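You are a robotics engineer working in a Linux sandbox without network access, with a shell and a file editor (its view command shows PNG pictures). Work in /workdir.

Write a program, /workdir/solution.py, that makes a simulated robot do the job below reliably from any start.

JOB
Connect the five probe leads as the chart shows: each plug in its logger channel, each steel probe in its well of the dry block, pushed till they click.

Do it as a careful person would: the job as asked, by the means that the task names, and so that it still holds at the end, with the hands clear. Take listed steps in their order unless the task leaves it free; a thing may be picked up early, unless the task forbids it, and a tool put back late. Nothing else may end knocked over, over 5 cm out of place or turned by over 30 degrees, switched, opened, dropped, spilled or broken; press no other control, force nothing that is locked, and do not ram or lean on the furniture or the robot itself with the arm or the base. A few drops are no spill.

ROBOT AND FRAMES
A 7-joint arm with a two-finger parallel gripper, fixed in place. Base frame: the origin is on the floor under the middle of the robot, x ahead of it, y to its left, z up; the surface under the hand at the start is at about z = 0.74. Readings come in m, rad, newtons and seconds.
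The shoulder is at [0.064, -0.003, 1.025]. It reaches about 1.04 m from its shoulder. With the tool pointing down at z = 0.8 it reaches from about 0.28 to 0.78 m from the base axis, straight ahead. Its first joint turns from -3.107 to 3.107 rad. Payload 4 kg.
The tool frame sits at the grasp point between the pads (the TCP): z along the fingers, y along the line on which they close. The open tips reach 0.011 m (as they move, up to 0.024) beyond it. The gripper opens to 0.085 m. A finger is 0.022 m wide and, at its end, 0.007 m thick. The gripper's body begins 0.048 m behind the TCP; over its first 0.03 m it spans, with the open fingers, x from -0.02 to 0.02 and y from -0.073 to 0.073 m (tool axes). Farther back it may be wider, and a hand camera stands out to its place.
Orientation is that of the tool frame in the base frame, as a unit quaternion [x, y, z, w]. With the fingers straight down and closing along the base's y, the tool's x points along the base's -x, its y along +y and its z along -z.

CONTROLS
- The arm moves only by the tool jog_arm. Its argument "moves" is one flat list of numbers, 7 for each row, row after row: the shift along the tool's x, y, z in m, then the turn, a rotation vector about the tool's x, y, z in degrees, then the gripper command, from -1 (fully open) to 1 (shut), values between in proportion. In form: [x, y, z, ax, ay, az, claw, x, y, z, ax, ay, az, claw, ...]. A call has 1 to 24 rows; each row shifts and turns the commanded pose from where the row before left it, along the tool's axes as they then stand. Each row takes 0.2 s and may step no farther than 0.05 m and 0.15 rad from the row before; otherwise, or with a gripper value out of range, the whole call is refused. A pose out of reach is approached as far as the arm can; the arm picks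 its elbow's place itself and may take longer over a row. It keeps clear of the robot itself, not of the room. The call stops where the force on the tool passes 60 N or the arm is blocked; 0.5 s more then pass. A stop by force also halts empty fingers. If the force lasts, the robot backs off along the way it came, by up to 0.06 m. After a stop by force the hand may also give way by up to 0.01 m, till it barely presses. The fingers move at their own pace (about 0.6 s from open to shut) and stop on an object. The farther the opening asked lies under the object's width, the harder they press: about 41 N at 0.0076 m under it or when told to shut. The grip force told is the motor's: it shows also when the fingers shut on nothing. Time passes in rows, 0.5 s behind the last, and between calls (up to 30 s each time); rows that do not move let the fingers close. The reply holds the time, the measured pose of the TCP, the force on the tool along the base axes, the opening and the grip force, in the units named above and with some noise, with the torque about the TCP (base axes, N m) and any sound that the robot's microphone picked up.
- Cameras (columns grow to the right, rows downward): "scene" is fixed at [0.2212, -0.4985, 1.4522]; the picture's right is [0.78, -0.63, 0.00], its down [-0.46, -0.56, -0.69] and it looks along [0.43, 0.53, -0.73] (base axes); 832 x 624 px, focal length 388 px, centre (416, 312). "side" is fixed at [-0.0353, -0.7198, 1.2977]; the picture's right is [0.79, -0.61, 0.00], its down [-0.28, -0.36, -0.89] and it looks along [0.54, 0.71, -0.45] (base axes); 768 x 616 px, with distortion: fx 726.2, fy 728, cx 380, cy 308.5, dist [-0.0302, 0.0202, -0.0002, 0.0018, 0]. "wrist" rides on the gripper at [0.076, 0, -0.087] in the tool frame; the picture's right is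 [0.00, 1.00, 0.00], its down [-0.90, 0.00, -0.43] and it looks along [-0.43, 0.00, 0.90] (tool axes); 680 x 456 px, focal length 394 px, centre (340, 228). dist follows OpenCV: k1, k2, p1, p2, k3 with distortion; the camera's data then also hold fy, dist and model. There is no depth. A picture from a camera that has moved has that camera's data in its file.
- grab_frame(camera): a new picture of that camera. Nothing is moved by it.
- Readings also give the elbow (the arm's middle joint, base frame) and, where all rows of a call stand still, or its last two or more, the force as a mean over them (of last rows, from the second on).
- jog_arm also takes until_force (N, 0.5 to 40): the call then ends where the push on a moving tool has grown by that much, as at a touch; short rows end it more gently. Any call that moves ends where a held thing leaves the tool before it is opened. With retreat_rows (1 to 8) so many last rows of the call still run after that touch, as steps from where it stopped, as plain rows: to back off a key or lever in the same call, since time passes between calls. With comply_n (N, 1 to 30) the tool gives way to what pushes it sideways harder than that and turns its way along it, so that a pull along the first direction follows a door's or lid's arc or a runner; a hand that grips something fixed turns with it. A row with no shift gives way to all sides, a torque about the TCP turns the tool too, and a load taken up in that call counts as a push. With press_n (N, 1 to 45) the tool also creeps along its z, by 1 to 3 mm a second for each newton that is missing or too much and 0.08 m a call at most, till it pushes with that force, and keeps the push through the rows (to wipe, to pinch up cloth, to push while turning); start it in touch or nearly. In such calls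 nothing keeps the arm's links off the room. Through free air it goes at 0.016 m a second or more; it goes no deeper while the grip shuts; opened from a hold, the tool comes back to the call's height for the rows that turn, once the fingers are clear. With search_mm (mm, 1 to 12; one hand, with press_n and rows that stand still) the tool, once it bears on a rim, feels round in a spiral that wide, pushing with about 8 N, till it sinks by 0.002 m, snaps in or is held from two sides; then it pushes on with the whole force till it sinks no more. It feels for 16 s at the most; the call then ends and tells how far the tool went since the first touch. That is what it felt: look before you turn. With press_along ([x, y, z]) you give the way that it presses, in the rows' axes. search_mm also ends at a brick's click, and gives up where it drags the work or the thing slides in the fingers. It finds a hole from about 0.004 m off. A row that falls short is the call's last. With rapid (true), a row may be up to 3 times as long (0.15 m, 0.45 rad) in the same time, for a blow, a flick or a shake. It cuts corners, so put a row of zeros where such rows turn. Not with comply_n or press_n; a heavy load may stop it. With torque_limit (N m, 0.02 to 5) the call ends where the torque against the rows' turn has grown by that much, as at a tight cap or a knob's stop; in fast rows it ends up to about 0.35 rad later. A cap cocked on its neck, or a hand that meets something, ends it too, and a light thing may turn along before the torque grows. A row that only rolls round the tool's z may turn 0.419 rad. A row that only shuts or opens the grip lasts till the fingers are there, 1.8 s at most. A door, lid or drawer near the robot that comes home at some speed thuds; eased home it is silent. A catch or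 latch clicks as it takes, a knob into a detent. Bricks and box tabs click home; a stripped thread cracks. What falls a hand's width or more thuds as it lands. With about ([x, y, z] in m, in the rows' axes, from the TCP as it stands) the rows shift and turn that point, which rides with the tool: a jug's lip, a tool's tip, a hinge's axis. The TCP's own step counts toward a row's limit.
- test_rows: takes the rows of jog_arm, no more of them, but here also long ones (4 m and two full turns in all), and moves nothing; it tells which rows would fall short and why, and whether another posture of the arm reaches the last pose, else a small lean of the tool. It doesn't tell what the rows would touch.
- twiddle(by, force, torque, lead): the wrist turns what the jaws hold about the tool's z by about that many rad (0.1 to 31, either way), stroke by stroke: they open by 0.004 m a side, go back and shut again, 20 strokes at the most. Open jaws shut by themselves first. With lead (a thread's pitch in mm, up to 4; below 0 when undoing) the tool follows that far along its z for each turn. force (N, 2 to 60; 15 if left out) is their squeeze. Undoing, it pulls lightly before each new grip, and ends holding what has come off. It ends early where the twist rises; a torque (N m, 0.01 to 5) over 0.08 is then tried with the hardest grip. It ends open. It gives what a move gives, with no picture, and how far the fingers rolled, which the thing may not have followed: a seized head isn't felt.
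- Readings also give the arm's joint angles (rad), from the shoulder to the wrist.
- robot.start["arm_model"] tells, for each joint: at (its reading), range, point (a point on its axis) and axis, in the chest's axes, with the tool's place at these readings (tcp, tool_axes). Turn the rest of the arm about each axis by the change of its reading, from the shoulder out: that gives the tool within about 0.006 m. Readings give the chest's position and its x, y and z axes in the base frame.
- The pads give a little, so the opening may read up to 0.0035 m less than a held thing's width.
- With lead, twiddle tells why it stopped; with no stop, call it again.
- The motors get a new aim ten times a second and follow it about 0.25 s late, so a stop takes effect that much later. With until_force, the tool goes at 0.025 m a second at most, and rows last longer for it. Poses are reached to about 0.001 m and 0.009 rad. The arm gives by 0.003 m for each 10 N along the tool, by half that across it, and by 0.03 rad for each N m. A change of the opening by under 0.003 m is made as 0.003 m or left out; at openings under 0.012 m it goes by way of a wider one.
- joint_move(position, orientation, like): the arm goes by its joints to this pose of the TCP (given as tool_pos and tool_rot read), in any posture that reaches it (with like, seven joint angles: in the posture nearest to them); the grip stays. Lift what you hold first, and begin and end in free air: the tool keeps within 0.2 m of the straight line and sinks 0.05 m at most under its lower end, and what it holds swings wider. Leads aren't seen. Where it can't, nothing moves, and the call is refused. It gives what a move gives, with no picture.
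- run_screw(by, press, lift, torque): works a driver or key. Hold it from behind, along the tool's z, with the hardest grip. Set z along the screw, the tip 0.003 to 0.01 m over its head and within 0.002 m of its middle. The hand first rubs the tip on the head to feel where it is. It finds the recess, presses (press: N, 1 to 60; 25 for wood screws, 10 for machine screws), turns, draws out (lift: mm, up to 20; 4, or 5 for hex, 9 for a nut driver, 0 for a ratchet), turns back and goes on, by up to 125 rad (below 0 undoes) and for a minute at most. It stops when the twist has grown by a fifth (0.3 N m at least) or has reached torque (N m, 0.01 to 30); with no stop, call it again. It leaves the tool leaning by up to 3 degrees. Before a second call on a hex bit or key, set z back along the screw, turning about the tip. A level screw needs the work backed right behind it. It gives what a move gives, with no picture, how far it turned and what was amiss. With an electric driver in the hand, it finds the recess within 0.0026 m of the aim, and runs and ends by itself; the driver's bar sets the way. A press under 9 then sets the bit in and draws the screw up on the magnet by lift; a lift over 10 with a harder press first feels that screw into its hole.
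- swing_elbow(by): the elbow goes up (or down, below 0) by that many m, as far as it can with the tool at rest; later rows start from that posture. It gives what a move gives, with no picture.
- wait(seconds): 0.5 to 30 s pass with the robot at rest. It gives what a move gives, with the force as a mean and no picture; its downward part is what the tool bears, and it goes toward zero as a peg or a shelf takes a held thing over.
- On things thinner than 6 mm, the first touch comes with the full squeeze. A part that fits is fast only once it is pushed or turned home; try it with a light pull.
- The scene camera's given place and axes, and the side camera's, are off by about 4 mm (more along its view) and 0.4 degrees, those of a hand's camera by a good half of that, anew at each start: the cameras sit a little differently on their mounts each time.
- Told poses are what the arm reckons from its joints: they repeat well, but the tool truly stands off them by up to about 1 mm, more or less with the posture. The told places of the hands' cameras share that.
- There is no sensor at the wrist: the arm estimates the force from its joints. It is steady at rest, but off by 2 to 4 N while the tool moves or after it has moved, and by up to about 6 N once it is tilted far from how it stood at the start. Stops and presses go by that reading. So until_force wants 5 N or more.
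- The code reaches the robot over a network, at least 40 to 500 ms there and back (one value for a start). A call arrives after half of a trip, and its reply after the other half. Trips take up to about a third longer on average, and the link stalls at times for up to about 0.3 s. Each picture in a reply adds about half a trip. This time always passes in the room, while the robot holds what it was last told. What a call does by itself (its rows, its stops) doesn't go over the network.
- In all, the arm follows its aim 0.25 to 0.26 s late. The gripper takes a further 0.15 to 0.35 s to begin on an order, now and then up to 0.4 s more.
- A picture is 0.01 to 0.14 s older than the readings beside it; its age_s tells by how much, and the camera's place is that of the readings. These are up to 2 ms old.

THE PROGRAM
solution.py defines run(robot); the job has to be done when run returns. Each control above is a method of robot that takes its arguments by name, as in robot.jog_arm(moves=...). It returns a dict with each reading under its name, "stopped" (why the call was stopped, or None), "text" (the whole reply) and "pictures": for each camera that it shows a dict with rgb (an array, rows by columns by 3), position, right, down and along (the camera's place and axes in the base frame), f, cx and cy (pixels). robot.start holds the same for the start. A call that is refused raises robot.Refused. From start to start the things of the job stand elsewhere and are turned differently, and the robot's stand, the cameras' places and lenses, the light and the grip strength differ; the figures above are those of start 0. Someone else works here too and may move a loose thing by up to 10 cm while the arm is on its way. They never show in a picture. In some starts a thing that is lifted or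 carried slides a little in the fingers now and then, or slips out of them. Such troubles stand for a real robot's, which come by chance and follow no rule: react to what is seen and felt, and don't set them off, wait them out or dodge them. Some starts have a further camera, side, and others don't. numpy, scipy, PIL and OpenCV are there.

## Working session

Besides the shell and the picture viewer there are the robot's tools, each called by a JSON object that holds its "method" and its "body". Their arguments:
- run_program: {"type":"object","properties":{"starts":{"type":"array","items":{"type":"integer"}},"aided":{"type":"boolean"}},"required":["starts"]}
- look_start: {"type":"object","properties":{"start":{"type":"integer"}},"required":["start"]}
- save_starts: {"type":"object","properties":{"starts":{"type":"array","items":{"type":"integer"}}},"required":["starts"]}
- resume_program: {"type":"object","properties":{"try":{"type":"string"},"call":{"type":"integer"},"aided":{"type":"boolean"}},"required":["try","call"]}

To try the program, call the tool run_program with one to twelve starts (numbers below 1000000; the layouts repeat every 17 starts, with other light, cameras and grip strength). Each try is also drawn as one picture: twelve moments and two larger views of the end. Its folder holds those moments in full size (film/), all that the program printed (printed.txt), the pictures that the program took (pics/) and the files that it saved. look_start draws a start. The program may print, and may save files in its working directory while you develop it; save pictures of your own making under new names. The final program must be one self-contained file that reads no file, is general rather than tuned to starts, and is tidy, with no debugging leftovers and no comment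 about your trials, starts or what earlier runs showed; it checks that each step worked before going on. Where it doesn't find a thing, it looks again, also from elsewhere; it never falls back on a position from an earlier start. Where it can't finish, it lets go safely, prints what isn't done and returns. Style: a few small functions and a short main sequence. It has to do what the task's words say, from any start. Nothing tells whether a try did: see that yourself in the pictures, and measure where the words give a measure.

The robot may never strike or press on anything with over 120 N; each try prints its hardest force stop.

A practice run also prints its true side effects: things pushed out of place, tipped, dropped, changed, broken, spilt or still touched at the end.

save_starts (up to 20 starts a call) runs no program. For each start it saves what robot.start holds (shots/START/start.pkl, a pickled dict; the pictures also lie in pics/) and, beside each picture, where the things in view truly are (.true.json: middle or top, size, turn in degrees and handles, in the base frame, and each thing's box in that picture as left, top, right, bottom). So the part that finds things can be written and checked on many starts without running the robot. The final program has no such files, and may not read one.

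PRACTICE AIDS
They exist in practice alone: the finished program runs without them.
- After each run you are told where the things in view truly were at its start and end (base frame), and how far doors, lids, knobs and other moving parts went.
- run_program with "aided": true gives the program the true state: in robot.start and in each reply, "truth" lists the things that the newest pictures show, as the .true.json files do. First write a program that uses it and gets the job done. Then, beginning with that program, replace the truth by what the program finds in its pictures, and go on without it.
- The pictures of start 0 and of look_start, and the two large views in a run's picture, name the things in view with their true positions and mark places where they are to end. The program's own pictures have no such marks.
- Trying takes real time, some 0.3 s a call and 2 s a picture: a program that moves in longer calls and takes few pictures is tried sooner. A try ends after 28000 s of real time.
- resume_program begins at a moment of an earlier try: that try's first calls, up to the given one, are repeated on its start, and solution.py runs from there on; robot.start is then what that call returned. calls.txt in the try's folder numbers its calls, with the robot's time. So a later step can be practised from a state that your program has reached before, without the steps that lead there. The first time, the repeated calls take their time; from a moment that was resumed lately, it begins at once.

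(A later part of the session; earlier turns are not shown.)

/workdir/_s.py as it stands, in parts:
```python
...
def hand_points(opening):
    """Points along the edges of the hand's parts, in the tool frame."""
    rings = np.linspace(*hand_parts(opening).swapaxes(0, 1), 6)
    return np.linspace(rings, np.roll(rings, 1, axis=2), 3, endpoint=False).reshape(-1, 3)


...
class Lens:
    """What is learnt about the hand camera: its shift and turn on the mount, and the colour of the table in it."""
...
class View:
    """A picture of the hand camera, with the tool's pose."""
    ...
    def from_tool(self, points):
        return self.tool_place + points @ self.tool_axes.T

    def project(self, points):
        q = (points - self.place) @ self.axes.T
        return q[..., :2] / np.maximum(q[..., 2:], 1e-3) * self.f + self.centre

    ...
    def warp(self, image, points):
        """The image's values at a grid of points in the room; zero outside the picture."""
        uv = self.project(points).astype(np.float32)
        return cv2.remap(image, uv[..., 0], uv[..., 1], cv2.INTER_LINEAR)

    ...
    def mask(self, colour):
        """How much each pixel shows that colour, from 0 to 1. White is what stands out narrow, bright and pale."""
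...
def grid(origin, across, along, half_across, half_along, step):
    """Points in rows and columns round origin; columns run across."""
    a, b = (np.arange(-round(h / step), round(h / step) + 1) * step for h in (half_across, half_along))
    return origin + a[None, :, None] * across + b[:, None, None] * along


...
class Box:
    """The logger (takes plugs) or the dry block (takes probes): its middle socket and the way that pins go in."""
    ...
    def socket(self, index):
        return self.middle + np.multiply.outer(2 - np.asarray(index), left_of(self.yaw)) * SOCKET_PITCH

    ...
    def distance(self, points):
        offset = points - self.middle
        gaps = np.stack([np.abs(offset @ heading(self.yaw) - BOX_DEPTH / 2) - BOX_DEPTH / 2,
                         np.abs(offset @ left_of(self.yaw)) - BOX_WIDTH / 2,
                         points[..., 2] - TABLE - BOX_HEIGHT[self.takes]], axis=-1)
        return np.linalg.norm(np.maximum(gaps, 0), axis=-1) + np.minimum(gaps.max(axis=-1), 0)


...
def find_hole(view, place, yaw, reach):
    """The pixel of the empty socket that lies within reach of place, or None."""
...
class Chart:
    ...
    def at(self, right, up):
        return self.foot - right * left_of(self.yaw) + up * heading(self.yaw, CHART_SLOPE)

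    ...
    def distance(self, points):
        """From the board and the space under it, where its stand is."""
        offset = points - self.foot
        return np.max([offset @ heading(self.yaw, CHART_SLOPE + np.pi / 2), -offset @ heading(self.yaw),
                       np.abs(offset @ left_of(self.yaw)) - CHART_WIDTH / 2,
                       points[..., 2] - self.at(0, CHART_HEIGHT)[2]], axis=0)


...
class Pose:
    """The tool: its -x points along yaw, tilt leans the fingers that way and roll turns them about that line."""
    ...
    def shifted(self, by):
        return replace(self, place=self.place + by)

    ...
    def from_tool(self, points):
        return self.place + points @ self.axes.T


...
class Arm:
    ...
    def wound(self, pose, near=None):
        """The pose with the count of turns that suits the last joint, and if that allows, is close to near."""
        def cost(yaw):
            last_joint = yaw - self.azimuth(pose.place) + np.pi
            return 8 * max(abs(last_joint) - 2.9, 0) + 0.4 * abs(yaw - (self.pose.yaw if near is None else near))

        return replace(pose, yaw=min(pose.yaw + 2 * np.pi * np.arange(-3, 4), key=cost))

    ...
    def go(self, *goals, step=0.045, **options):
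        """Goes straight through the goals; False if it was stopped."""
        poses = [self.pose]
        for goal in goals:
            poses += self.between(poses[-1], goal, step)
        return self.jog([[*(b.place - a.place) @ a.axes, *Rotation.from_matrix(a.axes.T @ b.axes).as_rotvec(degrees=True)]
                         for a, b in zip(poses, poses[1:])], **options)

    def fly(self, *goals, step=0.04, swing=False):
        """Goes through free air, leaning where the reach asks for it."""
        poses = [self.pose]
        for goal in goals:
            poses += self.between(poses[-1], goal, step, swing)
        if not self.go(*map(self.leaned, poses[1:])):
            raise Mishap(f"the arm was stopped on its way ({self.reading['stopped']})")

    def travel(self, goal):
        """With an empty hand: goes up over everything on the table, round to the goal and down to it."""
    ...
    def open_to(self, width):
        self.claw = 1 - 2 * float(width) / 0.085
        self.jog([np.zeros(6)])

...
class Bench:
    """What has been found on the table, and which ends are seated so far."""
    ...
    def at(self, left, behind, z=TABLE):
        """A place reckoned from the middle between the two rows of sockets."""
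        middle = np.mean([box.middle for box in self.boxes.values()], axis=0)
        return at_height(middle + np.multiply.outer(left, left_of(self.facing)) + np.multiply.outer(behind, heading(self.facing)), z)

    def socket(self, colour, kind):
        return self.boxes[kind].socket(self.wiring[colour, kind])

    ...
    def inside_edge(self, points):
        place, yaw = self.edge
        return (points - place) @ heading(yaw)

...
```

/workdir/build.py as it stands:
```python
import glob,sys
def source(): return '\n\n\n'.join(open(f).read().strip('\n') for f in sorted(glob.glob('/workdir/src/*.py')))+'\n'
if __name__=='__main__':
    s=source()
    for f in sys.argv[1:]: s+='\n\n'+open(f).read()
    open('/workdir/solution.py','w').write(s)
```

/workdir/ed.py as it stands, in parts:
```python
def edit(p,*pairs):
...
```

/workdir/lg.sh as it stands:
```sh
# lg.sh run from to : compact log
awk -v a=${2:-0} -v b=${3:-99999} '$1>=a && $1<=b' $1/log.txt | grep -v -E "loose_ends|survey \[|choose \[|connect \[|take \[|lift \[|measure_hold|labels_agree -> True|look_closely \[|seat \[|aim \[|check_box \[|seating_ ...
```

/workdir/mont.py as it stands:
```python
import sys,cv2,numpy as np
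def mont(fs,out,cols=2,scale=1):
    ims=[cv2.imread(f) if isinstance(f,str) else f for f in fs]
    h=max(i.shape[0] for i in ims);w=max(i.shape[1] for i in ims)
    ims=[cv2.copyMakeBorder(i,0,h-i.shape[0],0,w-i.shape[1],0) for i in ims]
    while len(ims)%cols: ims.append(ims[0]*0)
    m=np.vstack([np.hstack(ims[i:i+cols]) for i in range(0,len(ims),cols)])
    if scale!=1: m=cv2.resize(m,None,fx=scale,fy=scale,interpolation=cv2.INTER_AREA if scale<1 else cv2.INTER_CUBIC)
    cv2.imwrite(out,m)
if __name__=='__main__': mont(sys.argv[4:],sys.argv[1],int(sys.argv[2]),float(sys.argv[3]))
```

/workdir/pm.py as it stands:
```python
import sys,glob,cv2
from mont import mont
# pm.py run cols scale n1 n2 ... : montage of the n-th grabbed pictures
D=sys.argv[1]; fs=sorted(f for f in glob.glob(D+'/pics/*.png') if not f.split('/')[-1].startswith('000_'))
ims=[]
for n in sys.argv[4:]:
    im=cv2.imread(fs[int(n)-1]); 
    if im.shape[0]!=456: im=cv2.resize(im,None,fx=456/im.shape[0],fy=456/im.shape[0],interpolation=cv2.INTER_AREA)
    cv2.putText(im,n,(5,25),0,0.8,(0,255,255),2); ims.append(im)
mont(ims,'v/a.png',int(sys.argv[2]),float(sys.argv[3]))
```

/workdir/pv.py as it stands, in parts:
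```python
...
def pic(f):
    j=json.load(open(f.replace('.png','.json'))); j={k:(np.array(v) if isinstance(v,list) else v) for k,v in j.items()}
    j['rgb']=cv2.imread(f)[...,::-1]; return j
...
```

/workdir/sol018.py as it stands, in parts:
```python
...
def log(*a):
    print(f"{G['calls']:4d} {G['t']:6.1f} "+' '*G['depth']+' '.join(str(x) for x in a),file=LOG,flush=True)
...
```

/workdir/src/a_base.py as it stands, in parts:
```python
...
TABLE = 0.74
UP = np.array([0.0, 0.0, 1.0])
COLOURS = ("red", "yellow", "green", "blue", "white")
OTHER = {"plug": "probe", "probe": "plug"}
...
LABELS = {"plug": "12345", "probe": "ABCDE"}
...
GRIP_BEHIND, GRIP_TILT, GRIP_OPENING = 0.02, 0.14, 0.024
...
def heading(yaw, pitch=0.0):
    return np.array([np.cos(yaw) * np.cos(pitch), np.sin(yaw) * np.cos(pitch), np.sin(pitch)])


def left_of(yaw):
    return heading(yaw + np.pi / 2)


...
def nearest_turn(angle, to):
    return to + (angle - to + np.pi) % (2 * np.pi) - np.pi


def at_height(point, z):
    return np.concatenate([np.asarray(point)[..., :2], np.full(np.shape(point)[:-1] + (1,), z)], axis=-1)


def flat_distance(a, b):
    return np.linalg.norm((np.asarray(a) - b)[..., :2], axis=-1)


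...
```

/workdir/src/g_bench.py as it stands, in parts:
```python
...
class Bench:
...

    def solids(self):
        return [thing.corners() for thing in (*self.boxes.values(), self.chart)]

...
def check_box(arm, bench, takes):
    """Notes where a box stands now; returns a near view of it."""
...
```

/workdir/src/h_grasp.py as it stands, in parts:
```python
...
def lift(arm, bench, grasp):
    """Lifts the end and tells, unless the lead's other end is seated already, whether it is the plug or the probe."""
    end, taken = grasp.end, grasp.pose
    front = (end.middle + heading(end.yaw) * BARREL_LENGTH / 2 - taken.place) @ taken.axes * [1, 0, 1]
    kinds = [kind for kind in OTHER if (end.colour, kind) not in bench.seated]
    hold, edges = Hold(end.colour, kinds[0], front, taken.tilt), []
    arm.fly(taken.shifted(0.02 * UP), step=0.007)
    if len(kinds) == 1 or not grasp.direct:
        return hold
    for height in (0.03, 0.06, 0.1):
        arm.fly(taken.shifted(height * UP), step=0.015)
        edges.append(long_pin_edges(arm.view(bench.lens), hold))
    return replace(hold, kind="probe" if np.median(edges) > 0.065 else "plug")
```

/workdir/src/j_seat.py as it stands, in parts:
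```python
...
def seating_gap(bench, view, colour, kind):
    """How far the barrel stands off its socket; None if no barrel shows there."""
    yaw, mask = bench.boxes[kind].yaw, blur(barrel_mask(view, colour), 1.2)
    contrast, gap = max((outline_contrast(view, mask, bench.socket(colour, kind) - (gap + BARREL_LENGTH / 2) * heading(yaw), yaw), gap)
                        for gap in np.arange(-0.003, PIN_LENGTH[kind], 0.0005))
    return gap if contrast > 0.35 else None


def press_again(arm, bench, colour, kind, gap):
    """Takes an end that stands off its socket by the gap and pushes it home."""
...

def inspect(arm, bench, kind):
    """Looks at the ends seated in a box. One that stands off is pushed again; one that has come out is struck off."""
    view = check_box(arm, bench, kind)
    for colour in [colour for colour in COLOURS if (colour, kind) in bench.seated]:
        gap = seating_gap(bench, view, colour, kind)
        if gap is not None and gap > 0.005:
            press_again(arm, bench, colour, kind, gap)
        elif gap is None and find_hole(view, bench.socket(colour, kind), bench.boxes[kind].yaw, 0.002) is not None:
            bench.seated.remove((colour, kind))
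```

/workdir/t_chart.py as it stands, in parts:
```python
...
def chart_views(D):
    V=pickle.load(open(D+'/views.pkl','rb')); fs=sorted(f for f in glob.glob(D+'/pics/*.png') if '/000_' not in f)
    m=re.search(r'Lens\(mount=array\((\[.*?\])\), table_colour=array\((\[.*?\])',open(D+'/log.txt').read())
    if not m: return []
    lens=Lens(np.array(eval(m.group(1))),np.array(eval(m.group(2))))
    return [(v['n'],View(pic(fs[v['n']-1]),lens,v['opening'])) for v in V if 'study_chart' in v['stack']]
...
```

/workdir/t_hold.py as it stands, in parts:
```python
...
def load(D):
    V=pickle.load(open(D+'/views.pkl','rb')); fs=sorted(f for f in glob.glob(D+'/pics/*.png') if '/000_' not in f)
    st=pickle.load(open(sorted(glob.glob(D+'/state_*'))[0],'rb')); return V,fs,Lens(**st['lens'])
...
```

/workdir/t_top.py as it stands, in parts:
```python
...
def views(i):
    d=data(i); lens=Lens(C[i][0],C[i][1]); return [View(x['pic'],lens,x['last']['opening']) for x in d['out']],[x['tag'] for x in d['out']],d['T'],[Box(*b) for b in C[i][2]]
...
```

View /workdir/v/b.png

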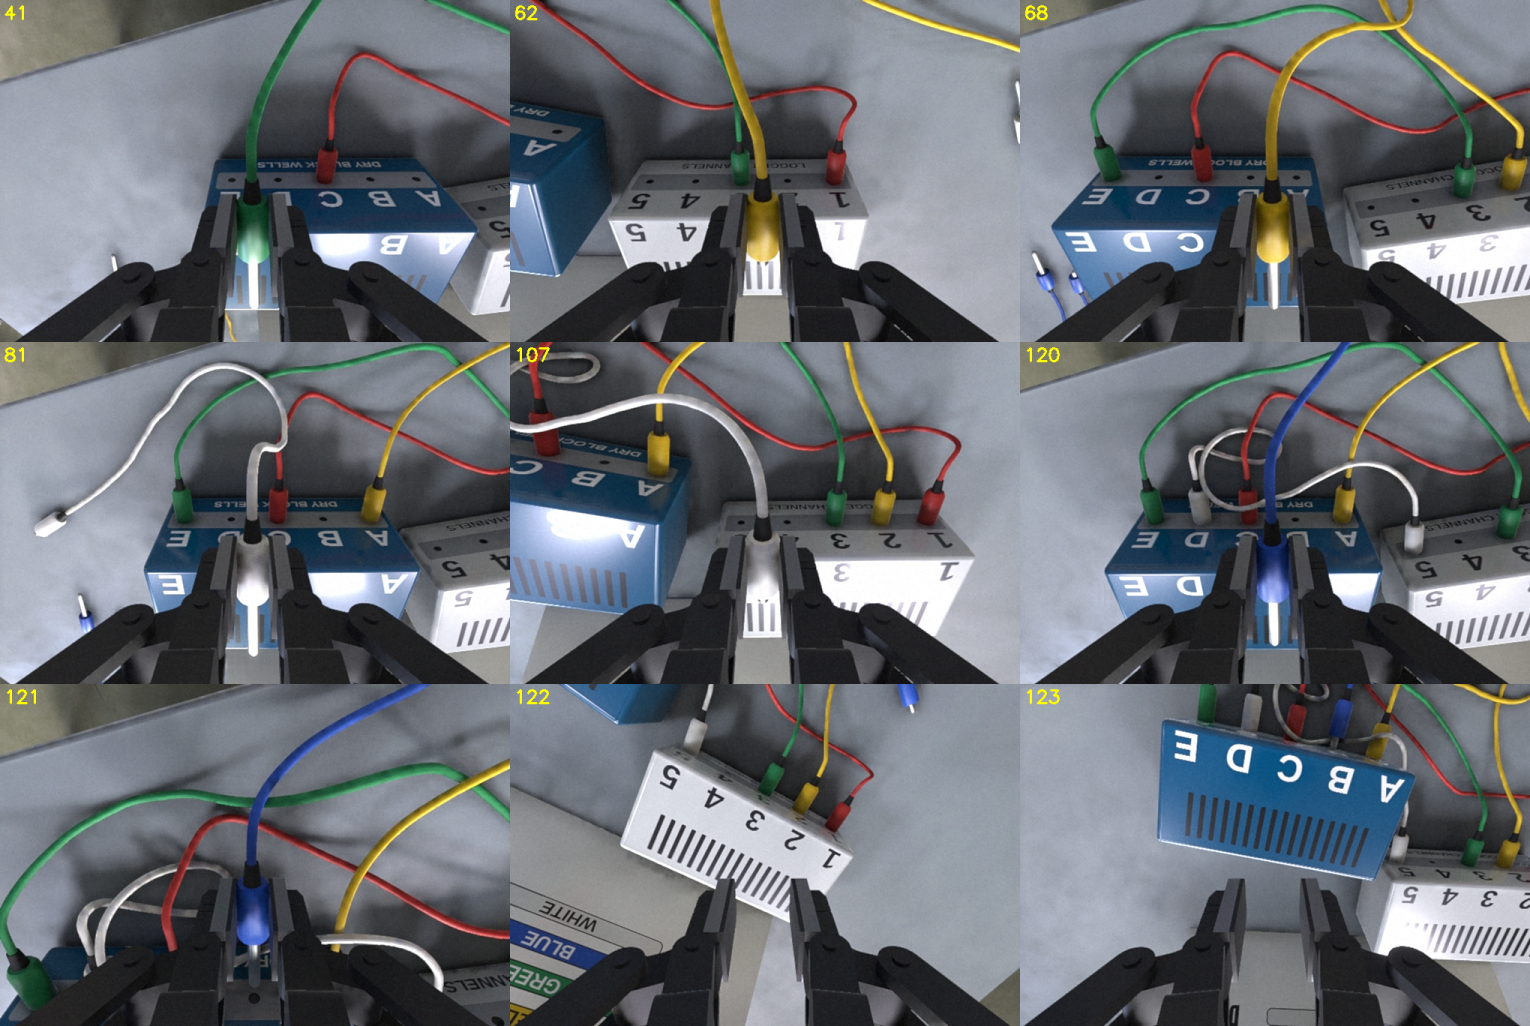

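View /workdir/v/a.png

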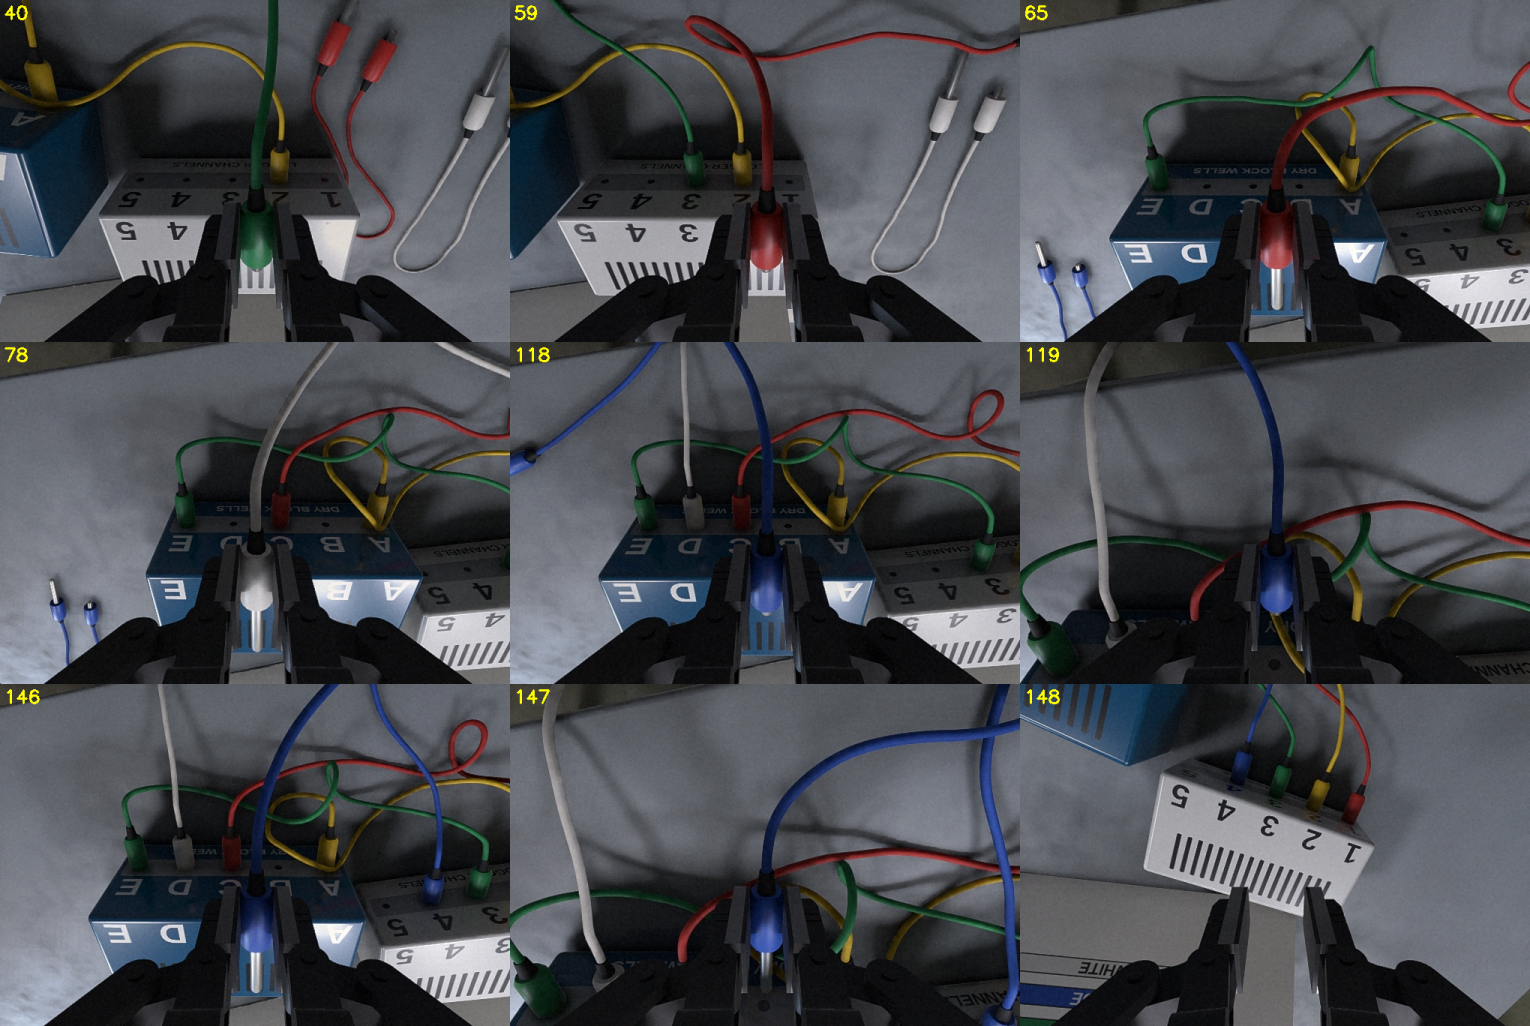

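```bash
cd /workdir && cat S.py pv.py | head -60; cat > t_land.py <<'EOF'
import sys,re,glob,pickle,numpy as np
from S import *
np.set_printoptions(precision=3,suppress=True)
for D in sys.argv[1:]:
    fs=sorted(glob.glob(D+'/state_*.pkl'))
    if not fs: continue
    st=pickle.load(open(fs[0],'rb')); b=Bench(); b.boxes={k:Box(**v) for k,v in st['boxes'].items()}; b.edge=st['edge']; b.wiring=st['wiring']
    A=np.array([heading(b.facing),left_of(b.facing)]); o=b.at(0,0)
    print(D,'edge at',[round(float(b.inside_edge(b.at(l,0))),2) for l in(0.3,0,-0.3)],'r',flat_distance(o,st['shoulder']).round(2))
    L=open(D+'/log.txt').read().split('\n'); hold=None
    for i,l in enumerate(L):
        m=re.search(r'lift -> H\((\w+) (\w+)',l)
        if m: hold=m.groups()
        m=re.search(r'landing_spot -> \[(.*)\]',l)
        if m:
            p=np.array(m.group(1).split(),float); s=b.socket(*hold); d=b.socket(hold[0],OTHER[hold[1]])
            e=None
            for l2 in L[i+1:]:
                if 'landing_spot' in l2: break
                m2=re.search(r'take \[ *G\(E\((\w+) \[(.*?)\] y(\S+)',l2)
                if m2:
                    if m2.group(1)==hold[0]: e=np.r_[np.array(m2.group(2).split(),float),0.74]; y=float(m2.group(3))
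                    break
            side=np.sign((d-s)@A[1])*((p-s)@A[1])
            print('  %-6s %-5s spot'%hold,A@(p-o),'edge %.2f span %.2f side %+.2f'%(b.inside_edge(p),flat_distance(p,s),side),'' if e is None else '| rest-spot %s edge %.2f yaw %.1f'%(A@(e-p),b.inside_edge(e),nearest_turn(y-b.facing,0)))
EOF
python3 build.py; python3 t_land.py runs/018_start{0,1,6,7,9,11,13,14,15,16}
```

```text
from build import source
open('/workdir/_s.py','w').write(source())
from _s import *
np.set_printoptions(precision=4,suppress=True,linewidth=200)
from S import *
import json,glob,pickle
def pic(f):
    j=json.load(open(f.replace('.png','.json'))); j={k:(np.array(v) if isinstance(v,list) else v) for k,v in j.items()}
    j['rgb']=cv2.imread(f)[...,::-1]; return j
def wrist(D): return sorted(glob.glob(D+'/pics/*wrist.png'))
def tri(obs):
    A=np.zeros((3,3));b=np.zeros(3)
    for v,uv in obs:
        r=unit(v.ray(uv)); M=np.eye(3)-np.outer(r,r); A+=M; b+=M@v.place
    return np.linalg.solve(A,b)
runs/018_start0 edge at [0.14, 0.15, 0.17] r 0.36
  yellow probe spot [-0.08 -0.25] edge 0.08 span 0.23 side -0.21 
  blue   plug  spot [-0.08 -0.23] edge 0.08 span 0.31 side +0.31 | rest-spot [-0.025  0.048] edge 0.06 yaw -1.3
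  yellow plug  spot [-0.08 -0.16] edge 0.08 span 0.32 side +0.32 | rest-spot [0.018 0.029] edge 0.10 yaw -2.1
  white  probe spot [-0.071 -0.36 ] edge 0.10 span 0.22 side -0.20 | rest-spot [-0.017  0.152] edge 0.07 yaw 0.8
  white  probe spot [-0.083 -0.35 ] edge 0.08 span 0.22 side -0.19 
  green  plug  spot [-0.058  0.399] edge 0.08 span 0.29 side -0.28 | rest-spot [ 0.006 -0.019] edge 0.09 yaw 1.2
  white  probe spot [-0.067 -0.35 ] edge 0.10 span 0.21 side -0.19 | rest-spot [-0.002  0.163] edge 0.09 yaw 1.8
  white  probe spot [-0.068 -0.351] edge 0.10 span 0.21 side -0.19 | rest-spot [-0.053  0.139] edge 0.04 yaw -0.5
runs/018_start1 edge at [0.2, 0.21, 0.23] r 0.5
  yellow probe spot [-0.13 -0.26] edge 0.09 span 0.26 side -0.23 | rest-spot [0.029 0.077] edge 0.12 yaw -1.4
  blue   plug  spot [-0.11 -0.22] edge 0.11 span 0.31 side +0.29 | rest-spot [0.01  0.027] edge 0.12 yaw -1.3
  white  probe spot [-0.12 -0.34] edge 0.11 span 0.22 side -0.19 | rest-spot [ 0.024 -0.019] edge 0.13 yaw -1.4
  green  plug  spot [-0.09  0.4 ] edge 0.11 span 0.30 side -0.29 | rest-spot [ 0.005 -0.012] edge 0.12 yaw 1.4
  red    plug  spot [-0.111  0.39 ] edge 0.09 span 0.22 side -0.20 | rest-spot [ 0.015 -0.052] edge 0.11 yaw 0.6
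runs/018_start6 edge at [0.19, 0.17, 0.15] r 0.47
  yellow probe spot [-0.07 -0.33] edge 0.08 span 0.30 side -0.30 | rest-spot [ 0.028 -0.007] edge 0.10 yaw -1.1
  green  plug  spot [-0.111  0.39 ] edge 0.09 span 0.31 side -0.28 | rest-spot [-0.03  -0.036] edge 0.05 yaw 1.7
  red    plug  spot [-0.111  0.42 ] edge 0.09 span 0.27 side -0.23 | rest-spot [ 0.002 -0.05 ] edge 0.09 yaw 2.0
  white  probe spot [-0.1   0.16] edge 0.08 span 0.32 side +0.31 | rest-spot [ 0.07  -0.804] edge 0.09 yaw 2.4
  blue   probe spot [-0.066 -0.331] edge 0.08 span 0.26 side -0.26 | rest-spot [0.031 0.032] edge 0.11 yaw 2.1
  blue   plug  spot [-0.102  0.242] edge 0.08 span 0.22 side -0.17 | rest-spot [0.003 0.006] edge 0.09 yaw 1.3
runs/018_start7 edge at [0.12, 0.17, 0.22] r 0.44
  yellow probe spot [-0.13 -0.25] edge 0.09 span 0.26 side -0.22 | rest-spot [ 0.021 -0.002] edge 0.11 yaw -1.6
  blue   plug  spot [-0.129 -0.21 ] edge 0.08 span 0.31 side +0.28 | rest-spot [0.007 0.031] edge 0.08 yaw -1.6
  red    probe spot [-0.109 -0.3  ] edge 0.12 span 0.22 side -0.19 | rest-spot [-0.035  0.037] edge 0.08 yaw -1.5
  white  probe spot [-0.15 -0.32] edge 0.08 span 0.22 side -0.17 | rest-spot [-0.008 -0.001] edge 0.07 yaw -1.2
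  green  plug  spot [-0.029  0.33 ] edge 0.09 span 0.22 side -0.22 | rest-spot [-0.007 -0.04 ] edge 0.09 yaw 0.8
runs/018_start9 edge at [0.19, 0.16, 0.14] r 0.49
  green  plug  spot [-0.1   0.32] edge 0.09 span 0.23 side -0.20 
  blue   plug  spot [-0.109  0.37 ] edge 0.08 span 0.32 side -0.29 | rest-spot [ 0.022 -0.047] edge 0.10 yaw 1.1
  yellow probe spot [-0.051 -0.35 ] edge 0.09 span 0.32 side -0.31 | rest-spot [0.004 0.008] edge 0.09 yaw -1.6
  red    plug  spot [-0.112  0.39 ] edge 0.08 span 0.22 side -0.19 
  red    plug  spot [-0.109  0.4  ] edge 0.08 span 0.23 side -0.20 | rest-spot [ 0.01  -0.027] edge 0.09 yaw 2.3
  white  plug  spot [-0.101  0.2  ] edge 0.08 span 0.20 side -0.16 | rest-spot [-0.018  0.202] edge 0.07 yaw 1.7
  white  plug  spot [-0.101  0.2  ] edge 0.08 span 0.20 side -0.16 
runs/018_start11 edge at [0.16, 0.19, 0.22] r 0.55
  blue   probe spot [-0.12 -0.3 ] edge 0.10 span 0.25 side -0.23 | rest-spot [0.012 0.043] edge 0.11 yaw -2.6
  red    plug  spot [-0.07  0.4 ] edge 0.08 span 0.22 side -0.21 | rest-spot [-0.007 -0.033] edge 0.07 yaw 1.6
  white  probe spot [-0.14 -0.33] edge 0.08 span 0.22 side -0.18 | rest-spot [-0.005  0.048] edge 0.07 yaw -1.7
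  green  plug  spot [-0.04  0.37] edge 0.11 span 0.26 side -0.26 | rest-spot [ 0.026 -0.061] edge 0.14 yaw 0.8
  yellow probe spot [-0.085 -0.262] edge 0.13 span 0.24 side -0.23 | rest-spot [-0.028 -0.01 ] edge 0.11 yaw -1.6
runs/018_start13 edge at [0.15, 0.18, 0.21] r 0.41
  blue   probe spot [-0.13 -0.36] edge 0.09 span 0.31 side -0.28 | rest-spot [ 0.027 -0.008] edge 0.12 yaw -1.3
  green  plug  spot [-0.05   0.421] edge 0.09 span 0.31 side -0.30 | rest-spot [ 0.013 -0.028] edge 0.10 yaw 0.9
  red    probe spot [-0.118 -0.3  ] edge 0.09 span 0.22 side -0.18 | rest-spot [0.023 0.05 ] edge 0.11 yaw 0.8
  red    probe spot [-0.136 -0.359] edge 0.08 span 0.28 side -0.24 | rest-spot [-0.021  0.001] edge 0.06 yaw -0.9
  white  probe spot [-0.125 -0.33 ] edge 0.09 span 0.22 side -0.17 
runs/018_start14 edge at [0.18, 0.17, 0.17] r 0.49
  red    plug  spot [-0.09  0.41] edge 0.09 span 0.23 side -0.22 | rest-spot [-0.022 -0.031] edge 0.06 yaw 1.6
  yellow probe spot [-0.069 -0.34 ] edge 0.11 span 0.32 side -0.31 | rest-spot [0.008 0.025] edge 0.11 yaw -1.5
  blue   plug  spot [-0.09 -0.16] edge 0.09 span 0.24 side +0.23 | rest-spot [0.001 0.078] edge 0.09 yaw -0.7
  white  probe spot [-0.09  -0.349] edge 0.09 span 0.22 side -0.20 | rest-spot [-0.021  0.037] edge 0.06 yaw -1.6
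  green  probe spot [-0.09  -0.359] edge 0.09 span 0.20 side -0.17 | rest-spot [0.037 0.073] edge 0.12 yaw -0.6
runs/018_start15 edge at [0.19, 0.17, 0.16] r 0.39
  green  probe spot [-0.09  0.12] edge 0.09 span 0.32 side +0.31 | rest-spot [-0.006 -0.013] edge 0.08 yaw 1.3
  red    plug  spot [-0.09  0.39] edge 0.10 span 0.22 side -0.20 | rest-spot [ 0.034 -0.066] edge 0.13 yaw 1.8
  yellow probe spot [-0.059 -0.35 ] edge 0.10 span 0.32 side -0.32 | rest-spot [-0.02   0.023] edge 0.09 yaw -1.3
  blue   probe spot [-0.059 -0.31 ] edge 0.10 span 0.24 side -0.24 | rest-spot [-0.015  0.018] edge 0.09 yaw -1.2
  white  probe spot [-0.069 -0.37 ] edge 0.09 span 0.22 side -0.22 | rest-spot [-0.012  0.022] edge 0.08 yaw -1.2
runs/018_start16 edge at [0.16, 0.18, 0.2] r 0.51
  yellow probe spot [-0.11 -0.23] edge 0.09 span 0.22 side -0.20 | rest-spot [0.005 0.108] edge 0.08 yaw -0.9
  blue   probe spot [-0.061 -0.309] edge 0.14 span 0.24 side -0.24 | rest-spot [-0.009  0.028] edge 0.13 yaw -1.3
  green  plug  spot [-0.07  0.4 ] edge 0.08 span 0.29 side -0.29 | rest-spot [-0.011 -0.004] edge 0.07 yaw 1.5
  white  plug  spot [-0.08   0.341] edge 0.08 span 0.32 side -0.31 | rest-spot [-0.007 -0.031] edge 0.07 yaw 1.5
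  red    plug  spot [-0.07  0.4 ] edge 0.08 span 0.22 side -0.21 | rest-spot [ 0.001 -0.011] edge 0.08 yaw 1.7
```

```bash
cd /workdir && python3 pm.py runs/018_start6 2 1.1 77 78 79 80; W=150 bash lg.sh runs/018_start6 308 324
```

```text
 308 539.4 view 75 P([0.2373 0.4482 0.8267] y-2.35 t0.14 r0.00) q3,7 -0.073 -0.375
 308 539.4 long_pin_edges -> 0.35124993
 310 541.1 view 76 P([0.2372 0.4487 0.8666] y-2.35 t0.14 r0.00) q3,7 -0.079 -0.379
 310 541.1 long_pin_edges -> 0.66284585
 310 541.1 TRUE probe tip true-est [-0.8 0.1 -0.2] pitch true 0.0 est 0.0 dyaw 0.4
 310 541.1 lift -> H(white probe [-0.0197 0. 0.0223] t0.139)
 310 541.1 landing_spot -> [0.2869 0.2802 0.74 ]
 310 541.1 carry_hanging [ H(white probe [-0.0197 0. 0.0223] t0.139) [0.2033 0.4718 0.747 ] [0.2869 0.2802 0.74 ]]
 316 563.8 scene 77 seat
 317 563.8 view 78 P([0.4774 0.0668 0.9172] y-5.64 t0.14 r-0.00) q3,7 -0.129 -2.601
 317 563.8 aim -> [0.5395 0.0893 0.782 ]
 320 569.2 view 79 P([0.4787 0.044 0.8008] y-5.64 t0.14 r-0.00) q3,7 -0.119 -2.529
 320 569.2 TRUE probe tip true-est [-1. -0.5 -0. ] pitch true 0.0 est 0.4 dyaw 0.1
 320 569.2 line_up -> P([0.5211 0.0758 0.8014] y-5.64 t0.13 r0.00)
 320 569.2 enter [ P([0.5211 0.0758 0.8014] y-5.64 t0.13 r0.00) 0.0400]
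 321 570.6 . [-46. 0.1 0.1] F [ 0.7 -0.6 1.4] M [ 0. 0.26 -0.09] op 0.0143 {'until_force': 9} ['heard: thud']
 322 571.5 . [-44.9 -0.1 0.1] F [ 1.1 -0.6 0.4] M [0.13 0.24 0.02] op 0.0143 {} []
 323 573.7 . [-29.3 -0.6 -0.5] F [-2.4 -2.3 0.7] M [-0.23 -0.15 -0.25] op 0.0143 {'until_force': 6} []
 323 573.7 enter -> True
 324 576.1 . [-13.9 -0.7 -0.7] F [-21.4 -2.4 5.5] M [0.05 0.18 0.01] op 0.0143 {} []
```

View /workdir/v/a.png

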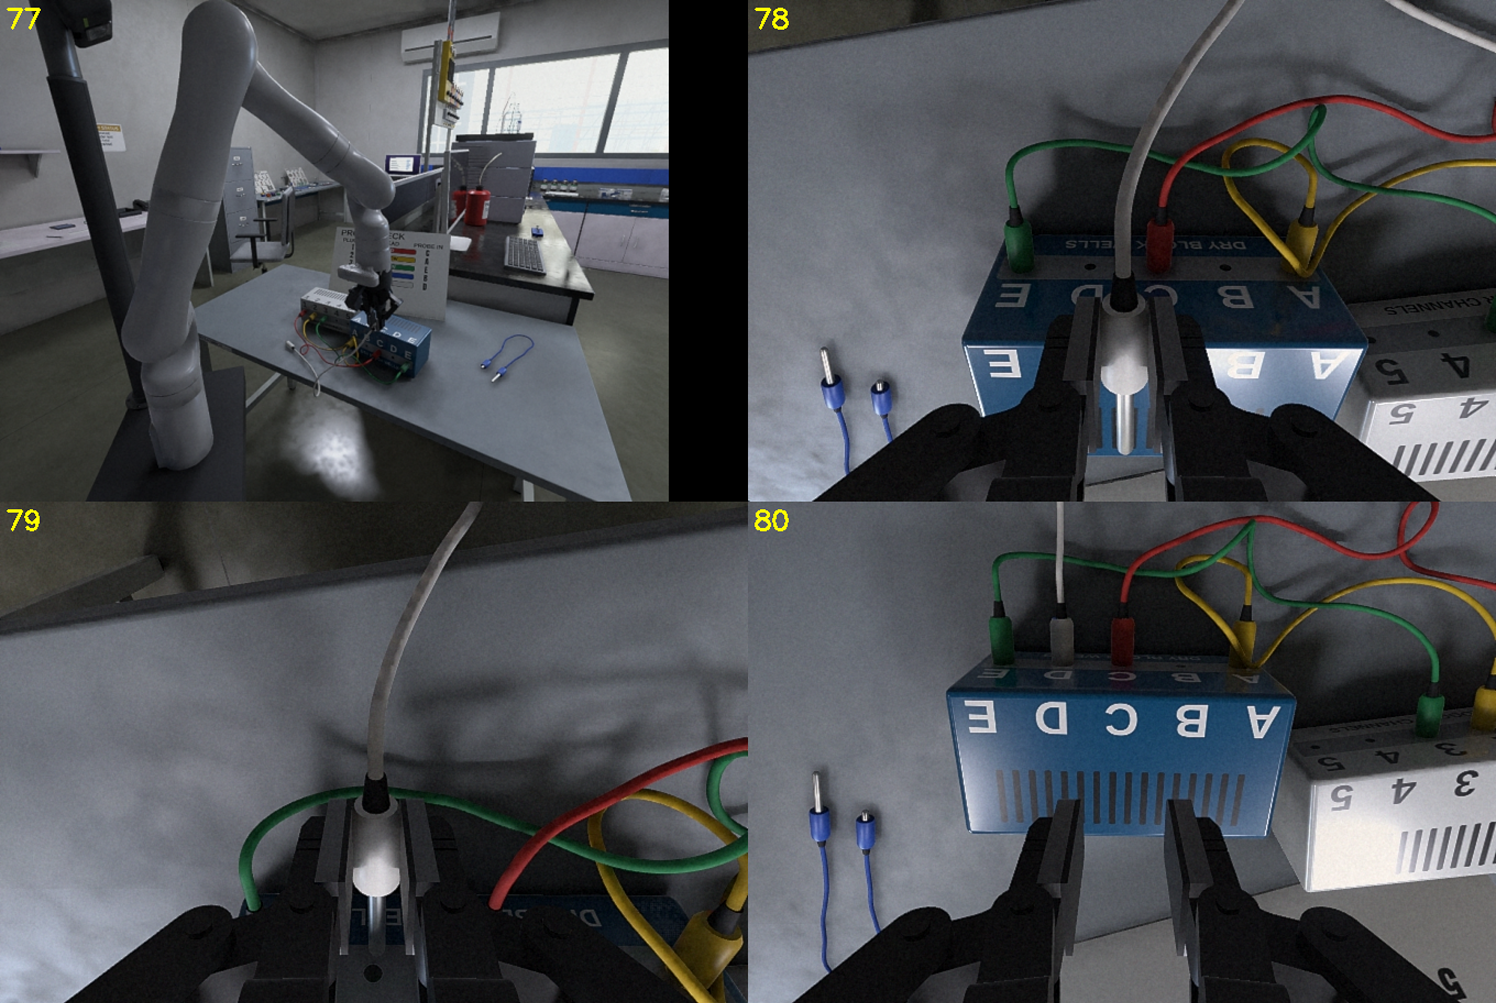

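```bash
cd /workdir && cat runs/022_start6/log.txt | cut -c1-120 | tail -14; python3 pm.py runs/022_start6 4 0.56 2 3 4 5 6 7 8
```

```text
   3  208.1  view 1 P([0.5177 0.1214 0.9904] y-0.13 t0.00 r-0.00) q3,7 -0.265 2.641
   7  220.5 view 2 P([0.4517 0.124  0.9094] y-5.65 t0.10 r-0.00) q3,7 0.705 -2.398
   8  222.0 room 0.0033787084051010788
  11  230.5 True
  12  230.5 view 3 P([0.4754 0.1417 0.7846] y-5.65 t0.20 r-0.00) q3,7 0.4 -1.965
  13  234.6 True
  14  234.6 view 4 P([0.4115 0.0951 0.7857] y-5.65 t0.20 r-0.00) q3,7 0.213 -1.703
  19  241.3 view 5 P([0.4521 0.1245 0.9103] y-5.64 t0.10 r0.01) q3,7 0.672 -2.4
  20  243.3 room 0.0033787084051010788
  23  252.1 True
  24  252.1 view 6 P([0.476  0.1421 0.7683] y-5.65 t0.20 r-0.00) q3,7 0.314 -1.967
  25  256.2 True
  26  256.2 view 7 P([0.4117 0.0946 0.7692] y-5.65 t0.21 r0.00) q3,7 0.01 -1.686
  31  262.7 view 8 P([0.4525 0.1226 0.9099] y-5.65 t0.10 r0.00) q3,7 0.571 -2.456
```

View /workdir/v/a.png

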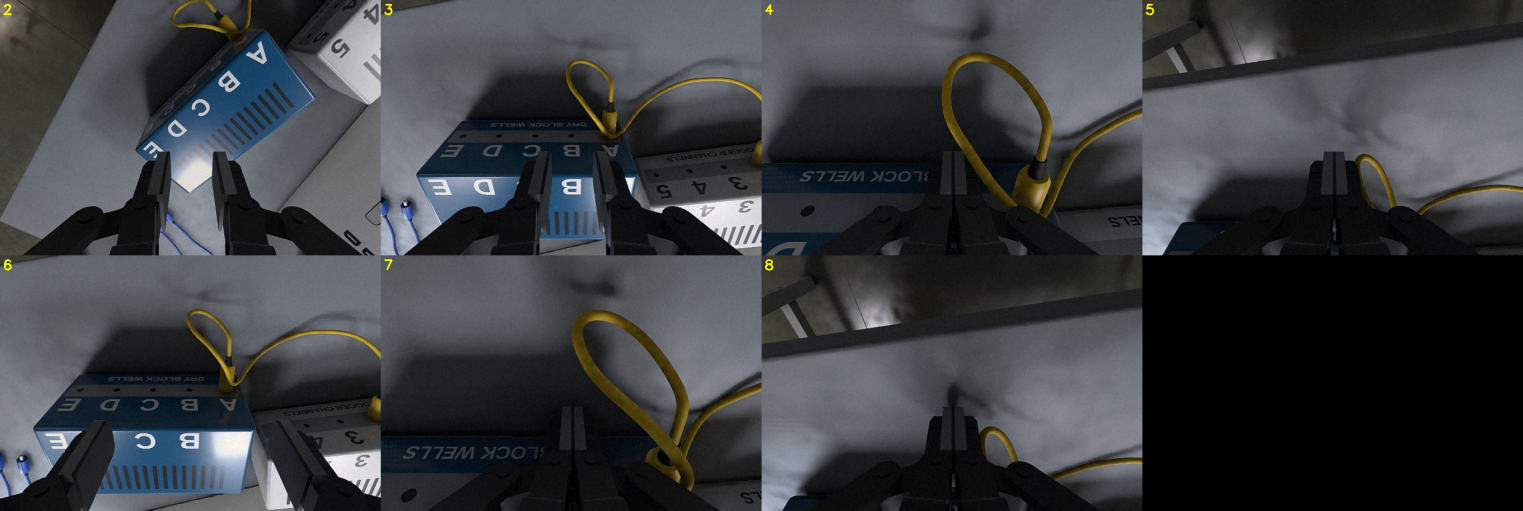

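```bash
cd /workdir && cat ed.py t_cal.py | head -50; cat > e_1.py <<'EOF'
from ed import edit
edit('g_bench.py',
("""    def solids(self):
""","""    def loose(self, colour):
        return [kind for kind in OTHER if (colour, kind) not in self.seated]

    def solids(self):
"""))
edit('h_grasp.py',
("""    kinds = [kind for kind in OTHER if (end.colour, kind) not in bench.seated]
""","""    kinds = bench.loose(end.colour)
"""))
edit('j_seat.py',
(("def inspect(",None),'''def cable_in_front(bench, view, colour, kind):
    """How many square millimetres of the connected leads' cables show close in front of that socket."""
    yaw = bench.boxes[kind].yaw
    points = grid(bench.socket(colour, kind) - 0.027 * heading(yaw), left_of(yaw), heading(yaw), 0.014, 0.018, 0.001)
    return sum(view.warp(view.mask(other), points).sum() for other in COLOURS if not bench.loose(other))


def comb(arm, bench, colour, kind):
    """With shut fingers, draws away any cable that hangs in front of that socket, where it would be pinched."""
    box, hand = bench.boxes[kind], hand_points(0)
    poses = [Pose(at_height(bench.socket(colour, kind) - 0.02 * heading(box.yaw), TABLE + 0.04), box.yaw, 0.2, roll)
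             for roll in np.linspace(-0.4, 0.4, 9)]
    pose = arm.wound(max(poses, key=lambda p: min(bench.boxes[OTHER[kind]].distance(p.from_tool(hand)).min(), 0.012) - 0.005 * abs(p.roll)))
    arm.open_to(0)
    arm.travel(pose.shifted(0.12 * UP))
    arm.go(pose, step=0.01, until_force=8)
    arm.go(arm.pose.shifted(-0.07 * heading(box.yaw)), step=0.01, until_force=7)
    arm.fly(arm.pose.shifted(0.12 * UP))
    arm.open_to(GRIP_OPENING)


def inspect(arm, bench, kind):
    """Looks at a box's sockets. An end that stands off is pushed again, and one that has come out is struck off."""
    view = check_box(arm, bench, kind)
    for colour in COLOURS:
        if kind in bench.loose(colour):
            if cable_in_front(bench, view, colour, kind) > 25:
                comb(arm, bench, colour, kind)
            continue
        gap = seating_gap(bench, view, colour, kind)
        if gap is not None and gap > 0.005:
            press_again(arm, bench, colour, kind, gap)
        elif gap is None and find_hole(view, bench.socket(colour, kind), bench.boxes[kind].yaw, 0.002) is not None:
            bench.seated.remove((colour, kind))
'''))
EOF
python3 e_1.py; cat > t_drape.py <<'EOF'
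from pv import *
import sys,re,os
from mont import mont
ims=[]
for D in sys.argv[1:]:
    V=pickle.load(open(D+'/views.pkl','rb')); fs=sorted(f for f in glob.glob(D+'/pics/*.png') if '/000_' not in f)
    sts=sorted(glob.glob(D+'/state_*.pkl'))
    for v in V:
        if 'inspect' not in v['stack']: continue
        nxt=[f for f in sts if int(f[-8:-4])>v['call']]
        if not nxt: continue
        st=pickle.load(open(nxt[0],'rb')); b=Bench(); b.boxes={k:Box(**x) for k,x in st['boxes'].items()}; b.wiring=st['wiring']; b.seated=st['seated']; b.lens=Lens(**st['lens'])
        view=View(pic(fs[v['n']-1]),b.lens,v['opening'])
        kind=min(OTHER,key=lambda k:flat_distance(b.boxes[k].middle,view.tool_place))
        sc={c:cable_in_front(b,view,c,kind) for c in COLOURS if kind in b.loose(c)}
        if sc and max(sc.values())>5:
            print(D,v['n'],kind,{LABELS[kind][b.wiring[c,kind]]:int(s) for c,s in sc.items()})
            if max(sc.values())>15:
                u=view.project(b.boxes[kind].middle).astype(int); im=cv2.imread(fs[v['n']-1]); im=cv2.getRectSubPix(im,(340,200),(float(u[0]),float(u[1]-30)))
                cv2.putText(im,D[-2:]+' '+' '.join(f'{LABELS[kind][b.wiring[c,kind]]}{int(s)}' for c,s in sc.items()),(5,190),0,0.6,(0,255,255),2); ims.append(im)
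mont(ims,'v/a.png',4,1.1)
EOF
python3 t_drape.py runs/018_start*
```

```text
def edit(p,*pairs):
    p='/workdir/src/'+p; s=open(p).read()
    for a,b in pairs:
        if isinstance(a,tuple):
            i=s.index(a[0]); j=s.index(a[1],i) if a[1] else len(s); s=s[:i]+b+s[j:]
        else:
            assert a in s,(p,a); s=s.replace(a,b)
    open(p,'w').write(s.rstrip()+'\n')
from t_hold import *
import os
def recal(D):
    f=D+'/lens2.pkl'
    if os.path.exists(f): return Lens(**pickle.load(open(f,'rb')))
    V,fs,lens=load(D); st=pickle.load(open(sorted(glob.glob(D+'/state_*'))[0],'rb'))
    views=[View(pic(fs[v['n']-1]),lens,v['opening']) for v in V if 'find_boxes' in v['stack']]
    boxes=[Box(**b) for b in st['boxes'].values()]; l=lens
    for reach in (0.007,0.003):
        boxes,l=adjust(boxes,[sightings(views,b,reach) for b in boxes],views,l); views=[v.use(l) for v in views]
    print(D,len(views),(lens.mount*1000).round(1),(l.mount*1000).round(1))
    pickle.dump(l.__dict__,open(f,'wb')); return l
if __name__=='__main__':
    for D in sorted(glob.glob('runs/01[78]_start*')):
        try: recal(D)
        except Exception as e: print(D,repr(e))
runs/018_start0 90 plug {'1': 0, '3': 0, '5': 83}
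runs/018_start0 104 plug {'1': 0, '3': 0, '5': 84}
runs/018_start0 118 plug {'1': 0, '5': 89}
runs/018_start0 132 plug {'1': 0, '5': 95}
runs/018_start0 152 plug {'1': 0, '5': 90}
runs/018_start0 181 plug {'1': 34}
runs/018_start0 189 plug {'1': 51}
runs/018_start0 199 plug {'1': 46}
runs/018_start1 68 plug {'1': 0, '3': 24}
runs/018_start11 42 probe {'C': 0, 'A': 172, 'E': 0, 'D': 0}
runs/018_start11 64 probe {'A': 175, 'E': 0, 'D': 0}
runs/018_start11 77 probe {'A': 172, 'E': 0}
runs/018_start11 93 probe {'A': 190, 'E': 0}
runs/018_start11 116 probe {'A': 166}
runs/018_start11 128 probe {'A': 163}
runs/018_start14 69 plug {'3': 0, '5': 45}
runs/018_start14 75 probe {'E': 2, 'D': 17}
runs/018_start15 49 probe {'A': 114, 'B': 150, 'D': 0}
runs/018_start15 62 probe {'B': 143, 'D': 0}
runs/018_start3 109 plug {'4': 38}
runs/018_start3 124 probe {'B': 9}
runs/018_start3 135 probe {'B': 12}
runs/018_start3 163 plug {'4': 27}
runs/018_start3 164 probe {'B': 35}
runs/018_start3 165 probe {'B': 10}
runs/018_start3 183 probe {'B': 44}
runs/018_start3 193 plug {'4': 160}
runs/018_start3 194 probe {'B': 80}
runs/018_start3 207 probe {'B': 80}
runs/018_start6 67 probe {'B': 91, 'D': 0}
runs/018_start6 80 probe {'B': 90}
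runs/018_start6 97 probe {'B': 93}
runs/018_start6 121 probe {'B': 298}
runs/018_start6 149 probe {'B': 79}
runs/018_start6 150 probe {'B': 76}
runs/018_start6 166 probe {'B': 77}
runs/018_start6 182 probe {'B': 70}
runs/018_start7 87 plug {'3': 24}
runs/018_start9 159 plug {'3': 73, '5': 0}
runs/018_start9 180 plug {'3': 73, '5': 0}
```

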